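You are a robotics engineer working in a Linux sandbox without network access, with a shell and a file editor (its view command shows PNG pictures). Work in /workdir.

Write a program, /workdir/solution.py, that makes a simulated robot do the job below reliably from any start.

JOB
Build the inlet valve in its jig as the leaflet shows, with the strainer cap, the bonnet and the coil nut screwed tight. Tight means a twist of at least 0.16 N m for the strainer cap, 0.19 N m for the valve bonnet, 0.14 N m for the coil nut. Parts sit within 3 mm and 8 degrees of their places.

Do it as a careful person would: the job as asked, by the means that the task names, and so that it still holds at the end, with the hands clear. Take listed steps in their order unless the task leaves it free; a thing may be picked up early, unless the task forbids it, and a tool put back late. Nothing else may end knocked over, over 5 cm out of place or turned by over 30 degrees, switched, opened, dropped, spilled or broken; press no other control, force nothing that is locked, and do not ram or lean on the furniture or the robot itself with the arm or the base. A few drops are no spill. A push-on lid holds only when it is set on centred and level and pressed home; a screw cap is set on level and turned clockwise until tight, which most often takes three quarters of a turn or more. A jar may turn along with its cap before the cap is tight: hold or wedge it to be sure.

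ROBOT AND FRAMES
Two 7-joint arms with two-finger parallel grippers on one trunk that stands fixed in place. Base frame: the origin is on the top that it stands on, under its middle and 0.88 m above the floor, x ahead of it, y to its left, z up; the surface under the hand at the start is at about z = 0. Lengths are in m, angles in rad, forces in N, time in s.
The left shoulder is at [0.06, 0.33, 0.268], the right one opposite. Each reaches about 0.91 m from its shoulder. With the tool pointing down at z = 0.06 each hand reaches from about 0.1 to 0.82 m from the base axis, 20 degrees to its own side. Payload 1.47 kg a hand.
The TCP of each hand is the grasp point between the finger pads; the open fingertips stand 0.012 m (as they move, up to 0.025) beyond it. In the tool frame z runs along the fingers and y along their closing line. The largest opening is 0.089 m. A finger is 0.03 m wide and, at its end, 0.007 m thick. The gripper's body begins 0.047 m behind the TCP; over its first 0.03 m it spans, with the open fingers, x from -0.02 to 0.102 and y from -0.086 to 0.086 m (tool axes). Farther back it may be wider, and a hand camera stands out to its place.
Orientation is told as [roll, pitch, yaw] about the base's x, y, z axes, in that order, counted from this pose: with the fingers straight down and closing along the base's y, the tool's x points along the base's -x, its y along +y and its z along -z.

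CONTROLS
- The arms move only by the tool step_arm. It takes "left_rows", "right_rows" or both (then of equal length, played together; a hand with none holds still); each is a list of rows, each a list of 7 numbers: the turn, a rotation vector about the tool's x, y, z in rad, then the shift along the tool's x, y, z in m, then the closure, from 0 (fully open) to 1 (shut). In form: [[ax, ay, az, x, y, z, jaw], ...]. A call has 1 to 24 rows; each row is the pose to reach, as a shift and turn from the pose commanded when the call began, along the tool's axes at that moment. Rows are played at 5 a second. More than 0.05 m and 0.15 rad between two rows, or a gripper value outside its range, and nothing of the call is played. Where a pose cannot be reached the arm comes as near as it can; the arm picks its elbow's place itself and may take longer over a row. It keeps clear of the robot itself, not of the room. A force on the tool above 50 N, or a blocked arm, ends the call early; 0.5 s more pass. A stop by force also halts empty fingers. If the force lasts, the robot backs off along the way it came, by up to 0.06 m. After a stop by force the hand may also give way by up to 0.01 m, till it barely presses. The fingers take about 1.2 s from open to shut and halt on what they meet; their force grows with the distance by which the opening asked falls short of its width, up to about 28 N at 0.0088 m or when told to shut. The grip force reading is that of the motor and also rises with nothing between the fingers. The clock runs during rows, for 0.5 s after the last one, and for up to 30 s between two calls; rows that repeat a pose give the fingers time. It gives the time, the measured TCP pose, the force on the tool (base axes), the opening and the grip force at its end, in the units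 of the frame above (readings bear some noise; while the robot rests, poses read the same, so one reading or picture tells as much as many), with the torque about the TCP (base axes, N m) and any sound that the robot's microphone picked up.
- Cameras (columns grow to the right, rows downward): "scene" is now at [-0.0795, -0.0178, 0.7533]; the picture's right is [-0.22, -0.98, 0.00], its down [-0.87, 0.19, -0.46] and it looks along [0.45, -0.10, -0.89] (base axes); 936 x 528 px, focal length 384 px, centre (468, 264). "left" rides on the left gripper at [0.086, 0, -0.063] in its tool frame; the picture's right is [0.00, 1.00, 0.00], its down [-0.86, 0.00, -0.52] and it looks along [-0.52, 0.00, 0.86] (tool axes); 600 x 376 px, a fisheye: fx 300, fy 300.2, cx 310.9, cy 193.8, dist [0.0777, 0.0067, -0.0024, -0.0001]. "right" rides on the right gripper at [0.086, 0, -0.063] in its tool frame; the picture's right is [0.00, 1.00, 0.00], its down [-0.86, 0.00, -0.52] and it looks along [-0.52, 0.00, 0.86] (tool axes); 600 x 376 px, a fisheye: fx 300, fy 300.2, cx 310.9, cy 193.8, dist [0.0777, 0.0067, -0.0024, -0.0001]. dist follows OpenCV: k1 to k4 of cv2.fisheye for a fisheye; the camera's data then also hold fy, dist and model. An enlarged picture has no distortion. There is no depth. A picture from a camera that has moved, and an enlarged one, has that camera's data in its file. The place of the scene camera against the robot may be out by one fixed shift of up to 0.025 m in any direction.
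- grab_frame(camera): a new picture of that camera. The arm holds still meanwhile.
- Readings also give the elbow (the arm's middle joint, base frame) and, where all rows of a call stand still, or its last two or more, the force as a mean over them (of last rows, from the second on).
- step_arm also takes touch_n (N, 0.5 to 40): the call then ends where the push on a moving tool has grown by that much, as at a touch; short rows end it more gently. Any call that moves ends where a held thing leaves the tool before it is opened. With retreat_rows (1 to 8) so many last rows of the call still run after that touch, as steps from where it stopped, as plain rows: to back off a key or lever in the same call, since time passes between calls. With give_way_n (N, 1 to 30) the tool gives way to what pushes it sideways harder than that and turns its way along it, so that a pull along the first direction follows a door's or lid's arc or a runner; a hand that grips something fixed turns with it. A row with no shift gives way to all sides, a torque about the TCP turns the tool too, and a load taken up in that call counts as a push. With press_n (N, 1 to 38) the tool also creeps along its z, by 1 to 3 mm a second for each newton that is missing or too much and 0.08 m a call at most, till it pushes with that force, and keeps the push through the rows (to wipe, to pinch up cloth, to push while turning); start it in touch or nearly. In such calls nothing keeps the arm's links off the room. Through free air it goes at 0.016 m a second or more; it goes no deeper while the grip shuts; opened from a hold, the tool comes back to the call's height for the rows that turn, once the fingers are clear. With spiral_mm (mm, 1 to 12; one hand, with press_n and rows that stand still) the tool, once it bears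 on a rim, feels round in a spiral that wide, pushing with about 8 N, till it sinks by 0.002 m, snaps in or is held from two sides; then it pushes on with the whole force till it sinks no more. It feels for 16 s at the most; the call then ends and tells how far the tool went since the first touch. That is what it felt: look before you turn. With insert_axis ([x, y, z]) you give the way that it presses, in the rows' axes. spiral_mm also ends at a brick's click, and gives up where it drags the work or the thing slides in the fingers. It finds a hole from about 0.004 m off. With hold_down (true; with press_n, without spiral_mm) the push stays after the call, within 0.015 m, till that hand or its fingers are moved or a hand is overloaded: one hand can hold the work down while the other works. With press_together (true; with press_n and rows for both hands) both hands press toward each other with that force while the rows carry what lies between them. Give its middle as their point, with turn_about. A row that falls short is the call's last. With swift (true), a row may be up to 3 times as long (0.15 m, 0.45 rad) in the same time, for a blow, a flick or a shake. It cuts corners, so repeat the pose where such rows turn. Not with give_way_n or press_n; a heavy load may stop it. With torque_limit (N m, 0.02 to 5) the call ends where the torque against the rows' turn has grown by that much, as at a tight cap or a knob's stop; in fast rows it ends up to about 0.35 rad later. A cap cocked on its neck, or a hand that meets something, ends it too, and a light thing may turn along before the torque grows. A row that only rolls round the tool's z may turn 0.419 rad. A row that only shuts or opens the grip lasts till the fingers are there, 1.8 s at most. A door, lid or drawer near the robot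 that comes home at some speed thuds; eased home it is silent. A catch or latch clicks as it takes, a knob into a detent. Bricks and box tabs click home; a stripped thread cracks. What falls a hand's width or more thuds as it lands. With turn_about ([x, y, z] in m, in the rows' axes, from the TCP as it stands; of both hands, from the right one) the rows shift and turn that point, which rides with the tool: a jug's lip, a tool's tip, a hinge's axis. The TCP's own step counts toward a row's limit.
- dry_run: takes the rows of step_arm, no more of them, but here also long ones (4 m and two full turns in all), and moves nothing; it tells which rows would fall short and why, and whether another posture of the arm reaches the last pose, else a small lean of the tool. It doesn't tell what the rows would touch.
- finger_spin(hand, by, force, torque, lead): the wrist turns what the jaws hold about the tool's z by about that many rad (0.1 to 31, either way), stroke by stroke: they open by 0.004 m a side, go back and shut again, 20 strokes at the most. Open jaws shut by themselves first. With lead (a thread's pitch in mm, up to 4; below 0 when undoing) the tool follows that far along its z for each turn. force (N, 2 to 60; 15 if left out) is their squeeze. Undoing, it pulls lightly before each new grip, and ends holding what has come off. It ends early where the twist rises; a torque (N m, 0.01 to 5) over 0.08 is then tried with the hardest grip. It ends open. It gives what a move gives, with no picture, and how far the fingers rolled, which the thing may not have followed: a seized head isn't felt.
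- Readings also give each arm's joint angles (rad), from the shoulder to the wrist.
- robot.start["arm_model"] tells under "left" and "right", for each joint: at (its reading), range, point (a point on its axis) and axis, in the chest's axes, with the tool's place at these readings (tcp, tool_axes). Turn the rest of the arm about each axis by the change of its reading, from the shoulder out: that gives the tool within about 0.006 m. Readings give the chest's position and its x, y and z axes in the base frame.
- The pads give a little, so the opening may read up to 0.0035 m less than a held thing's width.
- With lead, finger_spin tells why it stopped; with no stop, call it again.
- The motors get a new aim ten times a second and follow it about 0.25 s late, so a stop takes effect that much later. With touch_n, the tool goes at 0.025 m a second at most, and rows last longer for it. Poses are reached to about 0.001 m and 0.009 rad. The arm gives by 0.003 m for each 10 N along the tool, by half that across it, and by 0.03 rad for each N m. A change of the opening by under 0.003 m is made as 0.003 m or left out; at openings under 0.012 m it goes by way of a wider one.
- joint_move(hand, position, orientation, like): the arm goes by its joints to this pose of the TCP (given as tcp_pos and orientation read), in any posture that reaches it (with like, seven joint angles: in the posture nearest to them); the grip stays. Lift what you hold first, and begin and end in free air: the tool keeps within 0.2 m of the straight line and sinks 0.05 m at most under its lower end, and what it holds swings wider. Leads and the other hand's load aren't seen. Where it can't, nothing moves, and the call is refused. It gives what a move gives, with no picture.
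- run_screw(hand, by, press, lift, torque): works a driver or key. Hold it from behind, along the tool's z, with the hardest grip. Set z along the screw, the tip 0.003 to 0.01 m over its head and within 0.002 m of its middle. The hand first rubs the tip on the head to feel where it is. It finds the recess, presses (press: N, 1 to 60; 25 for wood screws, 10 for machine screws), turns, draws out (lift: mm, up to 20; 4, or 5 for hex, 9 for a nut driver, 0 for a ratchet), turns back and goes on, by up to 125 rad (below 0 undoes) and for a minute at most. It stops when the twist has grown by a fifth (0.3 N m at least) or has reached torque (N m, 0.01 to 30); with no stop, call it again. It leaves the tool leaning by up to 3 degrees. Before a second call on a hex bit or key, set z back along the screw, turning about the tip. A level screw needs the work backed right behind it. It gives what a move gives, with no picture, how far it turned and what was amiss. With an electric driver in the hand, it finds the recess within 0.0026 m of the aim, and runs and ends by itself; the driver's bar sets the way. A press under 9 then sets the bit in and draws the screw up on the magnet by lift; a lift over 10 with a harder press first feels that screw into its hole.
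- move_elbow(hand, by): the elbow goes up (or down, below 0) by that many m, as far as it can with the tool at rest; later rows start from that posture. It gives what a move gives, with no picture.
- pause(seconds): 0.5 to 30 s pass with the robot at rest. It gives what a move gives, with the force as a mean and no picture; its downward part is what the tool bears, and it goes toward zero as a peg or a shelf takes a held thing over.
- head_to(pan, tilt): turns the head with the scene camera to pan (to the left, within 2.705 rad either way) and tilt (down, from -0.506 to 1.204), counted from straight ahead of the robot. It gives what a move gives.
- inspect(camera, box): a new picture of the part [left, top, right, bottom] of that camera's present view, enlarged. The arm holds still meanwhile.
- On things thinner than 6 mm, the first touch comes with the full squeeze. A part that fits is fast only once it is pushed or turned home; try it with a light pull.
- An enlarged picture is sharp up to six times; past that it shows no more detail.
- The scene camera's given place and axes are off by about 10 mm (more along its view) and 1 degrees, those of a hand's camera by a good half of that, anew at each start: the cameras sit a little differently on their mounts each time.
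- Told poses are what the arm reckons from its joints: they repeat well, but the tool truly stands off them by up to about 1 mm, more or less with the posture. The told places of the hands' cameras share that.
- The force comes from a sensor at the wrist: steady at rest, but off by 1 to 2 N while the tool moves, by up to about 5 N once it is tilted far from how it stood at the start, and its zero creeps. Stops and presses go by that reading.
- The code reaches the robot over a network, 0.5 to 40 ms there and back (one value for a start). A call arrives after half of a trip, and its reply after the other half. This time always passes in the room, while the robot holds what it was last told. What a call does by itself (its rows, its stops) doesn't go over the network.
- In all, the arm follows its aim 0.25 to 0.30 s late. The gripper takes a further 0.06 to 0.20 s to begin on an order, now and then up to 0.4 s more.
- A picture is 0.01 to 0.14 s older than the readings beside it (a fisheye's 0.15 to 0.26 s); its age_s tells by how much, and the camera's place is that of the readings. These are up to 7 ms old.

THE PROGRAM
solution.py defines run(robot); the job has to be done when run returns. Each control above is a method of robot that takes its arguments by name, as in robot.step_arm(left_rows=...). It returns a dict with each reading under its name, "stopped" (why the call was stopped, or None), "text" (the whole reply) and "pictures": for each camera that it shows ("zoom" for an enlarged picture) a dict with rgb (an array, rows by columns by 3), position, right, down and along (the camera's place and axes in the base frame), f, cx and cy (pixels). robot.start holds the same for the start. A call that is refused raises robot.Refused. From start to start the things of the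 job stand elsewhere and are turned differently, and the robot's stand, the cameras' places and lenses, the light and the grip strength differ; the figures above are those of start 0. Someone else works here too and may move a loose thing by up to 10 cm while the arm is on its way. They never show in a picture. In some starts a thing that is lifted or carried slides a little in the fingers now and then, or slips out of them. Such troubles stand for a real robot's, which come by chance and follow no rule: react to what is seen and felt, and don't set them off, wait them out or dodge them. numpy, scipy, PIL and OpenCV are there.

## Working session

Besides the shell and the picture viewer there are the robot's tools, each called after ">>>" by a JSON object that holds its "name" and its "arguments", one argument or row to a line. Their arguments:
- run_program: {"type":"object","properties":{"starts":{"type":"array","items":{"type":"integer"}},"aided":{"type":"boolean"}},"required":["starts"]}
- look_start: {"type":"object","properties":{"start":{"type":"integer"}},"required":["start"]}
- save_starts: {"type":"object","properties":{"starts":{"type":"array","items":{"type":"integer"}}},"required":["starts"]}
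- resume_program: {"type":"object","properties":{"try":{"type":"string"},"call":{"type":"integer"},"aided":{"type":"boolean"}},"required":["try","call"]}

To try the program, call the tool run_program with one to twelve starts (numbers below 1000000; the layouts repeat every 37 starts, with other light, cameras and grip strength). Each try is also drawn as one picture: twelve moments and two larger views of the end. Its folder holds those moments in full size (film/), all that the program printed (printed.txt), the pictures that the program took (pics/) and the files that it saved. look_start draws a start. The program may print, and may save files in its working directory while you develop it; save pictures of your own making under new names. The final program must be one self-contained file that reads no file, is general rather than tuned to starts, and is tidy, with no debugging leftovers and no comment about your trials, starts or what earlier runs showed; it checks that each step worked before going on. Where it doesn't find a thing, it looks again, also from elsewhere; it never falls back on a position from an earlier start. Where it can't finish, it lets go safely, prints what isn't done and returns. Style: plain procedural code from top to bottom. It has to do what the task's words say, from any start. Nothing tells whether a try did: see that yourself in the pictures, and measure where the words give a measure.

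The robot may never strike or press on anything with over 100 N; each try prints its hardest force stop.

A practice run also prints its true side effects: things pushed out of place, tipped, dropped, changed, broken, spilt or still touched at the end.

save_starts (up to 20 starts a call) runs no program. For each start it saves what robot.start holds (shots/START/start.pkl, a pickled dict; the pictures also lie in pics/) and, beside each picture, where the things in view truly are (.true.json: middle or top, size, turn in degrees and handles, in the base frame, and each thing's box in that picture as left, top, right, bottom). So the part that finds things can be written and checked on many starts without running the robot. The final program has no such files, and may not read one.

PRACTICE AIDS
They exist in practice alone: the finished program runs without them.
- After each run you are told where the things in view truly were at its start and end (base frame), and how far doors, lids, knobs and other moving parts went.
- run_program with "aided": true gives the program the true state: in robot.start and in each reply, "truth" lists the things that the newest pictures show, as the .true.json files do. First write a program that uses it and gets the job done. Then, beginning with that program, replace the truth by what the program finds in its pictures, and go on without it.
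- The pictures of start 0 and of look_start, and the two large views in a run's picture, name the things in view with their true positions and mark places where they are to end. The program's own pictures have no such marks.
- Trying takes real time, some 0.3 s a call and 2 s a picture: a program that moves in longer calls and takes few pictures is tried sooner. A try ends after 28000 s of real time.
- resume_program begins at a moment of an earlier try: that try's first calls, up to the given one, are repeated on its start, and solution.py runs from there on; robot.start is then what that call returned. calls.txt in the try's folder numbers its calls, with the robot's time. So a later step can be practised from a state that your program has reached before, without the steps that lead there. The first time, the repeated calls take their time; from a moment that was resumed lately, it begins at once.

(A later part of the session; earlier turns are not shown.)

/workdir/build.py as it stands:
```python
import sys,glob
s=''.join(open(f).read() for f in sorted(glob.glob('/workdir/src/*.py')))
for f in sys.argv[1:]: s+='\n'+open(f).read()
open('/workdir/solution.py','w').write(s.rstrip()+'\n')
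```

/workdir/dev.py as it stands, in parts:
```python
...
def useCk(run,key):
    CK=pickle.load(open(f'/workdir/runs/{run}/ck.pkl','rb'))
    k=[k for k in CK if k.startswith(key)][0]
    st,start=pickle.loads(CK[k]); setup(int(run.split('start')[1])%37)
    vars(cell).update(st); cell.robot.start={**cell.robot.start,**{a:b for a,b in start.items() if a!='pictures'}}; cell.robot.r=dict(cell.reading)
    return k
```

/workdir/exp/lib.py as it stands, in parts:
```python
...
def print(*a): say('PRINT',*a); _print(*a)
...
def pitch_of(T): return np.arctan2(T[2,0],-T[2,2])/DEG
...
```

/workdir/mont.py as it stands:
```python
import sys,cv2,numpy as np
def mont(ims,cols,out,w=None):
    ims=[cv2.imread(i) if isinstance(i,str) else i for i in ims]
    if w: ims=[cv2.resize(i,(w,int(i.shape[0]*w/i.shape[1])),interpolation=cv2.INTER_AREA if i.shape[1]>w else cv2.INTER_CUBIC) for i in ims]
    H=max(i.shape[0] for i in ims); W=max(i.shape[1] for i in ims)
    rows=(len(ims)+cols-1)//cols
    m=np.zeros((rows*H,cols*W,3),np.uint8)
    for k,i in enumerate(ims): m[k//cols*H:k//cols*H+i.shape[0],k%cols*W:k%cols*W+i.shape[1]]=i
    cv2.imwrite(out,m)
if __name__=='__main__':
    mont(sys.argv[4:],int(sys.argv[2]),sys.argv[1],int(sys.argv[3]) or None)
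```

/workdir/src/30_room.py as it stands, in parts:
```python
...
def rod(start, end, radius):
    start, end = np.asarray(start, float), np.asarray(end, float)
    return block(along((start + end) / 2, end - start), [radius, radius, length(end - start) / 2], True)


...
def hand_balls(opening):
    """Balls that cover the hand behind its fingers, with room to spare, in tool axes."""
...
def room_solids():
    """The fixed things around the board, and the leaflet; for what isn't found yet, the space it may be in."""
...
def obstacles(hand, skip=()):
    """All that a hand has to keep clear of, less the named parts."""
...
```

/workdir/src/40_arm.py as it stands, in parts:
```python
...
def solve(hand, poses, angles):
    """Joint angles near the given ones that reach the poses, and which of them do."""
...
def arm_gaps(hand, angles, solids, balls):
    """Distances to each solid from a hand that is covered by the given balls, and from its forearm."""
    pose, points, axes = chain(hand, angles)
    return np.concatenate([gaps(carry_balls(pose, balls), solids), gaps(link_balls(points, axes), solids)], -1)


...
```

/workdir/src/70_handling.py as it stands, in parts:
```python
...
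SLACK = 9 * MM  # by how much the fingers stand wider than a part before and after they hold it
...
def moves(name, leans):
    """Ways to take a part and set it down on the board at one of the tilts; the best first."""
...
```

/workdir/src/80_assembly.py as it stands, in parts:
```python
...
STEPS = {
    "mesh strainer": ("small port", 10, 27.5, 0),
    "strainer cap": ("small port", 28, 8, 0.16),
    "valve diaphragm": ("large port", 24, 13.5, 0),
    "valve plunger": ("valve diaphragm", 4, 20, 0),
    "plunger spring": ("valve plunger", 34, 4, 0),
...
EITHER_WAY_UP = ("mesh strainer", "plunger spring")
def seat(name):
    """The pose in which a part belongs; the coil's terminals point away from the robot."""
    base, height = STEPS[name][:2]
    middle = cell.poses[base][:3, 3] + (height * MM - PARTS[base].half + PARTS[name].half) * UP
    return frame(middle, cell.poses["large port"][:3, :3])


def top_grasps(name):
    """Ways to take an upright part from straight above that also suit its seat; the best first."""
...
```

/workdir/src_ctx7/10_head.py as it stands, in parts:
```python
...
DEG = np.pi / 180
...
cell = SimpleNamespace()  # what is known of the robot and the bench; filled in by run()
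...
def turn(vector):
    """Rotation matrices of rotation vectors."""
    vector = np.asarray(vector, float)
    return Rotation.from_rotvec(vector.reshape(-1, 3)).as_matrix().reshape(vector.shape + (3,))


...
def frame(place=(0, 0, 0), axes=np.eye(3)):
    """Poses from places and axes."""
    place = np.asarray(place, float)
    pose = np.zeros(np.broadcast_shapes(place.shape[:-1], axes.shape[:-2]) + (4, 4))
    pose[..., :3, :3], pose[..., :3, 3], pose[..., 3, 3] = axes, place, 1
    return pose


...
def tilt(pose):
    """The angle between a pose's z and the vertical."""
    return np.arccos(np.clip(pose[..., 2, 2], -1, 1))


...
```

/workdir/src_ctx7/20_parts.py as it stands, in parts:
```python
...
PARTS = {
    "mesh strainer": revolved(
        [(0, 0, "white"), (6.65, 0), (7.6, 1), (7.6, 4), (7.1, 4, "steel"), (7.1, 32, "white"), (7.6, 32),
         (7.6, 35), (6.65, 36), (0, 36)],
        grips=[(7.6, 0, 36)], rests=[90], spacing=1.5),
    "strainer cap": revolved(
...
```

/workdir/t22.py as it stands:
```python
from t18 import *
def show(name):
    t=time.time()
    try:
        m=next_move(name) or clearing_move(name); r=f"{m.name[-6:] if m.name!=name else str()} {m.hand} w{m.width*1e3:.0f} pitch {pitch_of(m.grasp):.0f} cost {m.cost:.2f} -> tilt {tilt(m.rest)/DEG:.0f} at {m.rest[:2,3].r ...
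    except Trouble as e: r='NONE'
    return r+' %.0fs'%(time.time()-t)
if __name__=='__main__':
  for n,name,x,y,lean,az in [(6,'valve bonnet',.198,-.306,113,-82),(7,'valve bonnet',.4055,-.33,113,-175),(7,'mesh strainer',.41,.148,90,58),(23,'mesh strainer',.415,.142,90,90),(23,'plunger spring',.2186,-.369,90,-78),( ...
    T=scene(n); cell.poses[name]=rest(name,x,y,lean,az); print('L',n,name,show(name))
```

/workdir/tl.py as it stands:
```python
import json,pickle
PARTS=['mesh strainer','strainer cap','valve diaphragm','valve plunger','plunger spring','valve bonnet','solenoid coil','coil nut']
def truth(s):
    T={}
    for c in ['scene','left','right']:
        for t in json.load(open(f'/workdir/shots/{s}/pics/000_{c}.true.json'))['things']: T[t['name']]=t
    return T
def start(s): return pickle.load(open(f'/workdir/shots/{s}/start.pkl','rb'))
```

```bash
cd /workdir && cat > t48.py <<'E'
from t22 import *
import os
seen=set()
for d in sorted(glob.glob('runs/0[23]*'),reverse=True):
    run=d[5:]; n=int(run.split('start')[1])%37
    if n in seen or not os.path.exists(d+'/ck.pkl'): continue
    try: useCk(run,'mesh strainer')
    except Exception: continue
    seen.add(n); cell.failed=[]
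    for name in STEPS:
        P=cell.poses[name]
        if name in EITHER_WAY_UP and tilt(P)>100*DEG: P=cell.poses[name]=P@frame(axes=turn([np.pi,0,0]))
        if name=='solenoid coil':
            for o in list(STEPS)[:6]: cell.poses[o]=seat(o); cell.fitted.append(o)
        if not(tilt(P)<4*DEG and top_grasps(name)): print('L',n,name,P[:2,3].round(3),'tilt %.0f'%(tilt(P)/DEG),show(name),flush=True)
        if name not in cell.fitted and name!='valve bonnet' or name=='valve bonnet': cell.poses[name]=seat(name); cell.fitted.append(name)
print(sorted(set(range(37))-seen))
E
python3 t48.py
```

```text
L 21 valve bonnet [ 0.419 -0.338] tilt 113  right w50 pitch 25 cost 0.69 -> tilt 113 at [ 0.41 -0.24] q [ 1.2  0.5 -1.3  2.1  0.4  1.4  2.7] 13s
L 21 coil nut [ 0.17  -0.345] tilt 0  right w28 pitch 60 cost 1.65 -> tilt 0 at [ 0.37 -0.24] q [ 1.7  0.6 -1.4  2.5  0.2  1.6  2.6] 1s
L 30 valve bonnet [ 0.245 -0.266] tilt 113  left w50 pitch 0 cost 0.36 -> tilt 113 at [ 0.33 -0.24] q [ 1.3  0.6  0.   1.6 -0.   1.  -0.4] 15s
L 30 solenoid coil [ 0.405 -0.334] tilt 0  right w42 pitch -15 cost 0.44 -> tilt 0 at [ 0.4  -0.24] q [ 0.1 -0.1  0.   2.5 -0.3  0.9 -0.8] 3s
L 30 coil nut [ 0.263 -0.34 ] tilt 0  left w28 pitch 0 cost 0.72 -> tilt 0 at [ 0.33 -0.24] q [ 1.1  1.   0.5  0.9 -0.4  1.3  1.4] 2s
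L 22 valve bonnet [0.304 0.014] tilt 113  right w50 pitch 0 cost 0.21 -> tilt 113 at [0.33 0.04] q [ 1.   0.  -0.   2.3  0.   0.8  2.9] 14s
L 19 valve bonnet [ 0.426 -0.208] tilt 113  right w50 pitch 0 cost 0.21 -> tilt 113 at [ 0.4  -0.24] q [ 0.3 -0.1 -0.   2.5 -0.   0.7  2. ] 13s
L 13 valve bonnet [ 0.42  -0.261] tilt 113  right w50 pitch 0 cost 0.19 -> tilt 113 at [ 0.4  -0.24] q [ 0.2 -0.2  0.   2.6  0.   0.7  1.6] 13s
L 13 solenoid coil [ 0.187 -0.311] tilt 0  left w42 pitch -15 cost 0.61 -> tilt 0 at [ 0.33 -0.24] q [1.3 0.6 0.  1.5 0.3 0.9 1.9] 2s
L 12 valve bonnet [0.414 0.041] tilt 113  right w18 pitch -25 cost 1.73 -> tilt 6 at [ 0.37 -0.24] q [ 0.8  0.   0.1  2.5 -0.6  0.2 -2.3] 1s
L 12 solenoid coil [ 0.371 -0.346] tilt 0  left w42 pitch -15 cost 0.50 -> tilt 0 at [ 0.37 -0.24] q [1.1 1.  0.  0.9 0.2 1.1 2.2] 2s
L 5 valve plunger [ 0.173 -0.233] tilt 0  left w13 pitch -15 cost 0.54 -> tilt 0 at [ 0.34 -0.24] q [1.3 0.6 0.  1.5 0.2 1.2 0.8] 3s
L 5 valve bonnet [ 0.209 -0.086] tilt 113  right w50 pitch -5 cost 0.80 -> tilt 113 at [0.2 0. ] q [ 1.  -0.5  0.   2.8 -0.   0.9 -0.1] 15s
L 5 solenoid coil [ 0.347 -0.341] tilt 0  right w42 pitch -15 cost 0.49 -> tilt 0 at [ 0.34 -0.24] q [-0.4 -0.5  0.6  2.8  0.1  0.8 -1.5] 2s
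L 2 valve bonnet [ 0.204 -0.345] tilt 113  left w50 pitch -5 cost 0.55 -> tilt 113 at [ 0.34 -0.24] q [ 1.   1.   0.5  1.  -0.4  1.3  1.8] 13s
L 2 solenoid coil [ 0.382 -0.357] tilt 0  right w42 pitch -15 cost 0.45 -> tilt 0 at [ 0.37 -0.24] q [-0.5 -0.6  0.6  2.9  0.2  0.5 -2.4] 2s
L 35 valve diaphragm [ 0.423 -0.33 ] tilt 0  left w18 pitch 15 cost 0.68 -> tilt 0 at [ 0.4  -0.24] q [ 1.1  0.9  0.   1.   0.   0.9 -0.1] 2s
L 35 valve plunger [ 0.195 -0.303] tilt 0  left w13 pitch -15 cost 0.54 -> tilt 0 at [ 0.33 -0.24] q [1.2 0.7 0.  1.4 0.3 1.  1.5] 3s
L 35 plunger spring [ 0.312 -0.387] tilt 90 d coil right w42 pitch 0 cost 0.40 -> tilt 0 at [ 0.37 -0.  ] q [ 0.2 -0.7  0.   3.   0.   0.9  2.5] 4s
L 35 valve bonnet [ 0.434 -0.167] tilt 96  right w18 pitch -20 cost 1.07 -> tilt 0 at [ 0.37 -0.24] q [ 0.4 -0.2  0.1  2.7 -0.5  0.4 -1.9] 1s
L 35 coil nut [ 0.215 -0.342] tilt 0  left w28 pitch 0 cost 0.85 -> tilt 0 at [ 0.33 -0.24] q [ 0.9  1.1  0.9  1.  -0.8  1.4  2.4] 1s
L 29 valve diaphragm [ 0.449 -0.227] tilt 45  right w18 pitch 20 cost 0.83 -> tilt 0 at [ 0.4  -0.24] q [ 1.2  0.6 -1.2  2.   0.6  1.4  2.9] 1s
L 29 valve plunger [0.471 0.015] tilt 90  right w13 pitch -5 cost 0.39 -> tilt 90 at [ 0.41 -0.  ] q [ 0.7  0.3 -0.   2.  -0.1  0.7 -2.4] 9s
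L 29 plunger spring [ 0.383 -0.309] tilt 0  right w12 pitch 15 cost 0.64 -> tilt 0 at [ 0.37 -0.24] q [ 0.1 -0.5  0.   2.9 -0.   0.4  0.1] 2s
L 29 valve bonnet [ 0.336 -0.113] tilt 113  right w18 pitch -30 cost 1.27 -> tilt 6 at [ 0.37 -0.24] q [ 0.9  0.2  0.   2.1 -0.3  1.3 -0.4] 2s
L 29 solenoid coil [ 0.438 -0.307] tilt 0  right w42 pitch 15 cost 0.38 -> tilt 0 at [ 0.4  -0.24] q [ 0.2 -0.1  0.   2.5 -0.3  0.8  2. ] 2s
L 28 valve diaphragm [0.452 0.012] tilt 31  right w18 pitch 10 cost 0.56 -> tilt 0 at [ 0.4  -0.01] q [ 0.7  0.4  0.   1.8  0.1  1.1 -2.6] 1s
L 28 valve plunger [ 0.46  -0.276] tilt 90  left w13 pitch -10 cost 0.68 -> tilt 90 at [ 0.4  -0.29] q [ 1.   1.  -0.   0.8 -0.1  1.2 -2.1] 8s
L 28 valve bonnet [0.295 0.008] tilt 113  right w18 pitch -30 cost 1.43 -> tilt 6 at [ 0.37 -0.29] q [ 0.7 -0.3  0.3  3.  -0.3 -0.  -2.6] 1s
L 28 solenoid coil [ 0.2   -0.301] tilt 0  left w42 pitch -15 cost 0.55 -> tilt 0 at [ 0.33 -0.29] q [1.2 0.8 0.  1.2 0.2 1.2 1.2] 2s
L 28 coil nut [ 0.149 -0.112] tilt 47  right w28 pitch 0 cost 1.04 -> tilt 0 at [ 0.3  -0.01] q [ 1.7 -0.8 -0.6  3.  -0.5  1.  -1.6] 1s
L 25 valve plunger [0.213 0.141] tilt 90  right w13 pitch -15 cost 1.13 -> tilt 90 at [ 0.2 -0. ] q [ 1.2  0.  -0.   2.5  0.2  0.4  2.6] 8s
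L 25 valve bonnet [ 0.188 -0.336] tilt 113  right w50 pitch -35 cost 2.22 -> tilt 13 at [ 0.41 -0.  ] q [-0.7 -0.6  0.7  2.8  0.2  1.4 -0.3] 16s
L 24 strainer cap [0.18  0.135] tilt 29  left w32 pitch -15 cost 0.98 -> tilt 10 at [0.3  0.04] q [ 1.2 -0.4  0.   2.7 -0.1  1.  -0.3] 1s
L 24 valve plunger [ 0.188 -0.328] tilt 0  right w13 pitch -30 cost 0.62 -> tilt 0 at [ 0.34 -0.24] q [ 0.2 -0.5  0.   2.9 -0.1  1.3 -0.1] 2s
L 24 valve bonnet [ 0.335 -0.33 ] tilt 113  right w18 pitch -25 cost 1.42 -> tilt 6 at [ 0.41 -0.24] q [ 0.4 -0.4  0.1  2.8 -0.5  0.9 -1. ] 1s
L 24 coil nut [ 0.412 -0.343] tilt 0  right w28 pitch -30 cost 1.01 -> tilt 0 at [ 0.41 -0.24] q [ 0.2  0.   0.1  2.3 -0.5  1.1 -0.7] 1s
L 23 mesh strainer [0.415 0.142] tilt 90  right w15 pitch 35 cost 2.02 -> tilt 90 at [ 0.4 -0.2] q [-0.2  0.5  1.   2.3  0.3  0.2 -1.2] 12s
L 23 strainer cap [ 0.133 -0.098] tilt 90  right w32 pitch -10 cost 1.91 -> tilt 10 at [ 0.37 -0.24] q [ 2.  -0.8 -0.6  3.  -0.7  1.  -1.2] 2s
L 23 plunger spring [ 0.219 -0.369] tilt 90  left w12 pitch 5 cost 1.56 -> tilt 90 at [ 0.4  -0.24] q [ 1.   1.1  0.8  0.9 -0.8  1.3  0.3] 9s
L 23 valve bonnet [0.402 0.025] tilt 113  right w18 pitch -30 cost 1.24 -> tilt 6 at [0.41 0.04] q [ 0.6  0.2 -0.   2.1  0.7  0.9  1. ] 1s
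L 17 strainer cap [ 0.133 -0.136] tilt 90  right w32 pitch 45 cost 1.51 -> tilt 10 at [ 0.37 -0.  ] q [ 1.6 -0.6  0.6  3.  -0.4  1.1  2.4] 2s
L 17 valve bonnet [ 0.413 -0.164] tilt 113  right w50 pitch -40 cost 1.32 -> tilt 6 at [0.41 0.04] q [ 0.4  0.5  0.   1.7 -0.   1.6 -0. ] 1s
L 17 solenoid coil [ 0.387 -0.309] tilt 0  right w42 pitch -15 cost 0.37 -> tilt 0 at [ 0.37 -0.24] q [ 0.2 -0.3  0.   2.6 -0.3  0.8 -1.1] 3s
L 17 coil nut [ 0.306 -0.359] tilt 0  right w28 pitch -15 cost 0.97 -> tilt 0 at [ 0.34 -0.24] q [ 0.1 -0.6  0.   2.9 -0.3  0.9 -1.3] 1s
L 7 mesh strainer [0.41  0.148] tilt 90  left w15 pitch 55 cost 2.24 -> tilt 0 at [0.4  0.04] q [ 1.   0.4  0.1  2.1 -0.8  1.4  2.6] 1s
L 7 valve bonnet [ 0.406 -0.33 ] tilt 113  left w50 pitch -40 cost 2.37 -> tilt 6 at [ 0.4 -0. ] q [ 1.2  1.   0.2  0.9 -1.   1.2 -1.4] 15s
L 7 coil nut [ 0.18  -0.262] tilt 0  right w28 pitch -30 cost 1.05 -> tilt 0 at [ 0.33 -0.24] q [ 0.3 -0.5 -0.   2.8  0.1  1.3  0.2] 1s
L 31 plunger spring [ 0.249 -0.37 ] tilt 90  left w12 pitch 5 cost 1.05 -> tilt 90 at [ 0.4  -0.24] q [ 1.1  1.1  0.5  0.9 -0.4  1.2  0. ] 11s
L 31 valve bonnet [ 0.197 -0.047] tilt 113  right w50 pitch 0 cost 0.38 -> tilt 113 at [ 0.4 -0. ] q [ 1.1 -0.4 -0.   2.8 -0.   0.7  0.4] 15s
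L 31 solenoid coil [ 0.396 -0.322] tilt 0  right w42 pitch -15 cost 0.39 -> tilt 0 at [ 0.4  -0.24] q [ 0.1 -0.2  0.   2.6 -0.3  0.8 -1.1] 3s
L 20 mesh strainer [ 0.135 -0.107] tilt 90  right w15 pitch 0 cost 1.39 -> tilt 90 at [ 0.3  -0.01] q [ 1.8 -0.8 -0.6  3.  -0.5  0.9 -1.5] 16s
L 20 strainer cap [0.342 0.089] tilt 90  right w32 pitch -20 cost 0.51 -> tilt 90 at [ 0.34 -0.01] q [ 0.9  0.1 -0.   2.4  0.6  0.5  1.9] 26s
L 20 valve diaphragm [0.225 0.079] tilt 45  right w18 pitch 25 cost 1.74 -> tilt 11 at [ 0.41 -0.29] q [ 1.4 -0.2 -0.2  2.7  0.6  0.2 -1. ] 2s
L 20 valve plunger [ 0.137 -0.106] tilt 90  right w13 pitch 5 cost 0.52 -> tilt 90 at [ 0.3  -0.01] q [ 1.2 -0.6 -0.   3.   0.1  0.8 -2. ] 11s
L 20 plunger spring [0.288 0.081] tilt 0  right w12 pitch -15 cost 0.80 -> tilt 0 at [ 0.3  -0.01] q [ 1.  -0.  -0.   2.5  0.3  0.4  2.3] 1s
L 20 valve bonnet [ 0.197 -0.035] tilt 113  right w50 pitch 0 cost 0.18 -> tilt 113 at [ 0.2  -0.05] q [ 1.1 -0.3  0.   2.7 -0.   0.7  0.1] 17s
L 16 plunger spring [ 0.282 -0.419] tilt 0  right w12 pitch -15 cost 0.97 -> tilt 0 at [ 0.34 -0.29] q [ 0.4 -0.8 -0.6  3.  -0.8  1.1 -1.1] 1s
L 16 valve bonnet [ 0.478 -0.158] tilt 113  right w18 pitch -30 cost 2.12 -> tilt 6 at [ 0.37 -0.05] q [ 0.6  0.2  0.   2.2 -0.6  1.  -0.9] 1s
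L 16 solenoid coil [ 0.224 -0.453] tilt 90  left w42 pitch 20 cost 0.89 -> tilt 90 at [ 0.37 -0.29] q [ 1.   1.   0.5  1.  -0.4  0.9 -0.3] 31s
L 14 valve diaphragm [0.148 0.098] tilt 31  left w18 pitch -5 cost 0.84 -> tilt 0 at [0.2  0.04] q [ 1.3 -0.7  0.   3.  -0.1  0.8 -1.7] 1s
L 14 valve bonnet [0.305 0.083] tilt 113  left w18 pitch -30 cost 1.86 -> tilt 6 at [0.41 0.  ] q [ 0.6 -0.6  0.5  3.1 -0.3  0.3 -2. ] 1s
L 14 solenoid coil [ 0.171 -0.229] tilt 0  right w42 pitch -15 cost 0.58 -> tilt 0 at [ 0.34 -0.24] q [ 1.4 -0.9 -0.6  2.9 -0.5  1.3  0.1] 2s
L 6 valve diaphragm [ 0.433 -0.303] tilt 0  right w18 pitch -15 cost 0.58 -> tilt 0 at [ 0.37 -0.24] q [ 0.1  0.   0.   2.3 -0.2  1.  -0.5] 2s
L 6 plunger spring [ 0.451 -0.258] tilt 0  left w12 pitch 0 cost 0.48 -> tilt 0 at [ 0.41 -0.24] q [ 1.   1.1  0.   0.7 -0.   1.3 -2.2] 1s
L 6 valve bonnet [ 0.2   -0.306] tilt 113  left w18 pitch -5 cost 1.50 -> tilt 113 at [ 0.34 -0.24] q [ 1.1  1.   0.5  0.9 -0.4  1.4  0.4] 15s
L 6 solenoid coil [ 0.162 -0.194] tilt 0  right w42 pitch -15 cost 0.48 -> tilt 0 at [ 0.34 -0.24] q [ 1.  -0.7  0.   2.9 -0.   1.2 -0.2] 3s
L 11 valve bonnet [ 0.179 -0.053] tilt 113  right w50 pitch 0 cost 0.22 -> tilt 113 at [ 0.2 -0. ] q [ 1.1 -0.4 -0.   2.8 -0.   0.7 -2.1] 22s
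L 9 valve bonnet [ 0.453 -0.27 ] tilt 126  right w50 pitch 5 cost 0.36 -> tilt 113 at [ 0.37 -0.24] q [ 0.2 -0.   0.   2.4 -0.   0.8  2.8] 13s
L 9 coil nut [ 0.186 -0.354] tilt 0  right w28 pitch -30 cost 1.08 -> tilt 0 at [ 0.33 -0.24] q [ 0.1 -0.6  0.   2.9 -0.1  1.3 -0.2] 1s
L 8 valve diaphragm [ 0.219 -0.262] tilt 0  left w18 pitch 0 cost 0.62 -> tilt 0 at [ 0.37 -0.2 ] q [ 0.9  0.7  0.6  1.5 -0.4  1.1 -0. ] 2s
L 8 valve bonnet [ 0.165 -0.081] tilt 113  right w50 pitch 0 cost 0.25 -> tilt 113 at [ 0.19 -0.  ] q [ 1.2 -0.5 -0.   2.8 -0.   0.8  2.8] 18s
L 8 solenoid coil [ 0.459 -0.188] tilt 22  right w42 pitch 10 cost 0.32 -> tilt 0 at [ 0.4 -0.2] q [ 0.3  0.1 -0.   2.2  0.1  1.  -2.9] 1s
L 8 coil nut [ 0.42  -0.345] tilt 0  right w28 pitch -30 cost 1.01 -> tilt 0 at [ 0.4  -0.24] q [ 0.2  0.1  0.1  2.3 -0.5  1.1 -0.7] 2s
L 4 valve diaphragm [ 0.114 -0.166] tilt 113  right w18 pitch -10 cost 4.71 -> tilt 32 at [0.4 0. ] q [ 1.9 -0.8 -0.6  3.  -0.5  1.1  0. ] 10s
L 4 valve bonnet [ 0.096 -0.062] tilt 113  left w18 pitch -30 cost 1.65 -> tilt 6 at [0.4 0. ] q [ 1.3  0.4 -0.   1.9  0.3  1.3  0.4] 1s
L 4 coil nut [ 0.203 -0.357] tilt 0  left w28 pitch -15 cost 1.06 -> tilt 0 at [ 0.33 -0.24] q [ 0.9  0.9  0.6  1.2 -0.3  1.   2.2] 1s
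L 3 valve bonnet [ 0.401 -0.188] tilt 113  right w18 pitch 0 cost 0.27 -> tilt 113 at [ 0.4  -0.24] q [ 0.4 -0.1 -0.   2.5 -0.   0.7 -2.4] 16s
L 3 coil nut [ 0.149 -0.113] tilt 32  right w28 pitch 0 cost 0.91 -> tilt 0 at [0.2 0. ] q [ 1.7 -0.8 -0.6  3.  -0.5  0.9 -1.5] 1s
L 1 valve bonnet [ 0.445 -0.275] tilt 126  right w50 pitch 0 cost 0.40 -> tilt 113 at [ 0.33 -0.24] q [ 0.2 -0.1  0.   2.5  0.   0.7  1.2] 14s
L 1 solenoid coil [ 0.363 -0.348] tilt 0  right w42 pitch -15 cost 0.43 -> tilt 0 at [ 0.37 -0.24] q [-0.4 -0.6  0.6  2.9  0.1  0.7 -1.9] 3s
L 0 valve diaphragm [ 0.197 -0.247] tilt 0  left w18 pitch 0 cost 0.63 -> tilt 0 at [ 0.37 -0.24] q [ 0.9  0.6  0.6  1.6 -0.4  1.   2.4] 2s
L 0 valve plunger [ 0.464 -0.255] tilt 90  left w13 pitch 0 cost 0.46 -> tilt 90 at [ 0.41 -0.24] q [ 1.   1.1  0.   0.7  0.   1.3 -2.1] 10s
L 0 valve bonnet [ 0.393 -0.004] tilt 113  left w18 pitch -30 cost 1.30 -> tilt 6 at [0.4 0. ] q [ 0.4 -0.1  0.3  2.8 -0.4 -0.  -2.7] 1s
L 0 coil nut [ 0.353 -0.36 ] tilt 0  left w28 pitch -30 cost 1.02 -> tilt 0 at [ 0.37 -0.24] q [1.1 0.7 0.1 1.5 0.4 0.5 2.4] 1s
[10, 15, 18, 26, 27, 32, 33, 34, 36]
```

```bash
cd /workdir && grep -A8 "===== valve diaphragm" runs/028_start1114/log.txt | cut -c1-200; cat > t49.py <<'E'
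from t22 import *
useCk('028_start1114','valve diaphragm'); cell.failed=[]; name='valve diaphragm'
print(cell.poses[name][:3,2:4].T, show(name))
_b=body_solids
def body_solids():
    s=_b(); s[0]=rod((0,0,0),(0,0,0.8),0.05); return s
import t22,t18,dev
for m in (t22,t18,dev): m.body_solids=body_solids
print(show(name))
E
python3 t49.py
```

```text
[ 476.1] ===== valve diaphragm
[ 492.6] measure valve diaphragm (114.1,-166.4,12.2) tilt 113.0 az 101 truth [ 114. -167.   12.] tilt 113
[ 492.6] pick right valve diaphragm pitch -15 w 32.0 cost 2.44
[ 517.7]   sight valve diaphragm True moved [-0.1589  0.3435 -0.    ] truth [ 114. -167.   12.] tilt 113
[ 526.9]   picked w 31.2 grip 28.3 held [ 2.0251  0.     20.7569] F [0.5, 0.4, -1.3]
[ 526.9] set_down (369.9,0.3,24.2) tilt 113.0 az 45
[ 531.3]   in hand dx 0.8 dz -0.3 swing -0.5 score 0.63 0.80 SLID
[ 533.8]   in hand dx 0.1 dz 0.0 swing 0.2 score 0.78 0.80 
[ 541.9]     step_arm {'touch_n': 3} -> stopped in row 10 (right hand): TOUCH  xyz [372.1   2.1  44.4] F [0.1, 0.8, -0.4] T [-0.12, 0.06, 0.03] w 31.2
[[-0.1771  0.9033 -0.3907]
 [ 0.1141 -0.1663  0.0122]]  right w18 pitch -10 cost 4.71 -> tilt 32 at [0.4 0. ] q [ 1.9 -0.8 -0.6  3.  -0.5  1.1  0. ] 10s
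 right w18 pitch -10 cost 4.71 -> tilt 32 at [0.4 0. ] q [ 1.9 -0.8 -0.6  3.  -0.5  1.1  0. ] 9s
```

```bash
cd /workdir && cat > t49.py <<'E'
from t22 import *
import dev
useCk('028_start1114','valve diaphragm'); cell.failed=[]; name='valve diaphragm'
def lst():
    seen=set()
    for leans in ([0],PARTS[name].rests[:1]):
      for m in moves(name,leans):
        k=(m.hand,m.width,round(pitch_of(m.grasp)),tuple(leans))
        if k in seen: continue
        seen.add(k); sol=obstacles(m.hand,[name]); q=solve(m.hand,m.grasp,m.posture)[0]
        g=arm_gaps(m.hand,q,sol,hand_balls(m.width+SLACK)); n=len(sol)
        print(k,'%.2f'%m.cost,m.posture.round(1),'hand',g[:n].min().round(3),g[:n].argmin(),'link',g[n:].min().round(3),g[n:].argmin(),len(room_solids()))
lst()
_b=body_solids
def bs():
    s=_b(); s[1][12:14]=0.064; return s
dev.body_solids=bs; print('thin'); lst()
E
python3 t49.py
```

```text
('right', np.float64(0.0184), -10, (0,)) 4.71 [ 1.9 -0.8 -0.6  3.  -0.5  1.1  0. ] hand 0.007 38 link 0.019 23 22
('right', np.float64(0.032), 15, (np.float64(1.9722220547535925),)) 1.74 [ 1.4 -0.7  0.   3.  -0.1  1.1  2.8] hand 0.008 23 link 0.014 24 22
thin
('right', np.float64(0.0184), -10, (0,)) 4.71 [ 1.9 -0.8 -0.6  3.  -0.5  1.1  0. ] hand 0.007 38 link 0.019 24 22
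('right', np.float64(0.032), 15, (np.float64(1.9722220547535925),)) 1.53 [ 1.4 -0.7  0.   3.  -0.1  1.1  2.8] hand 0.027 23 link 0.014 24 22
```

```bash
cd /workdir && python3 build.py exp/lib.py && python3 -m pyflakes solution.py 2>/dev/null | head
```

```text
(no output)
```

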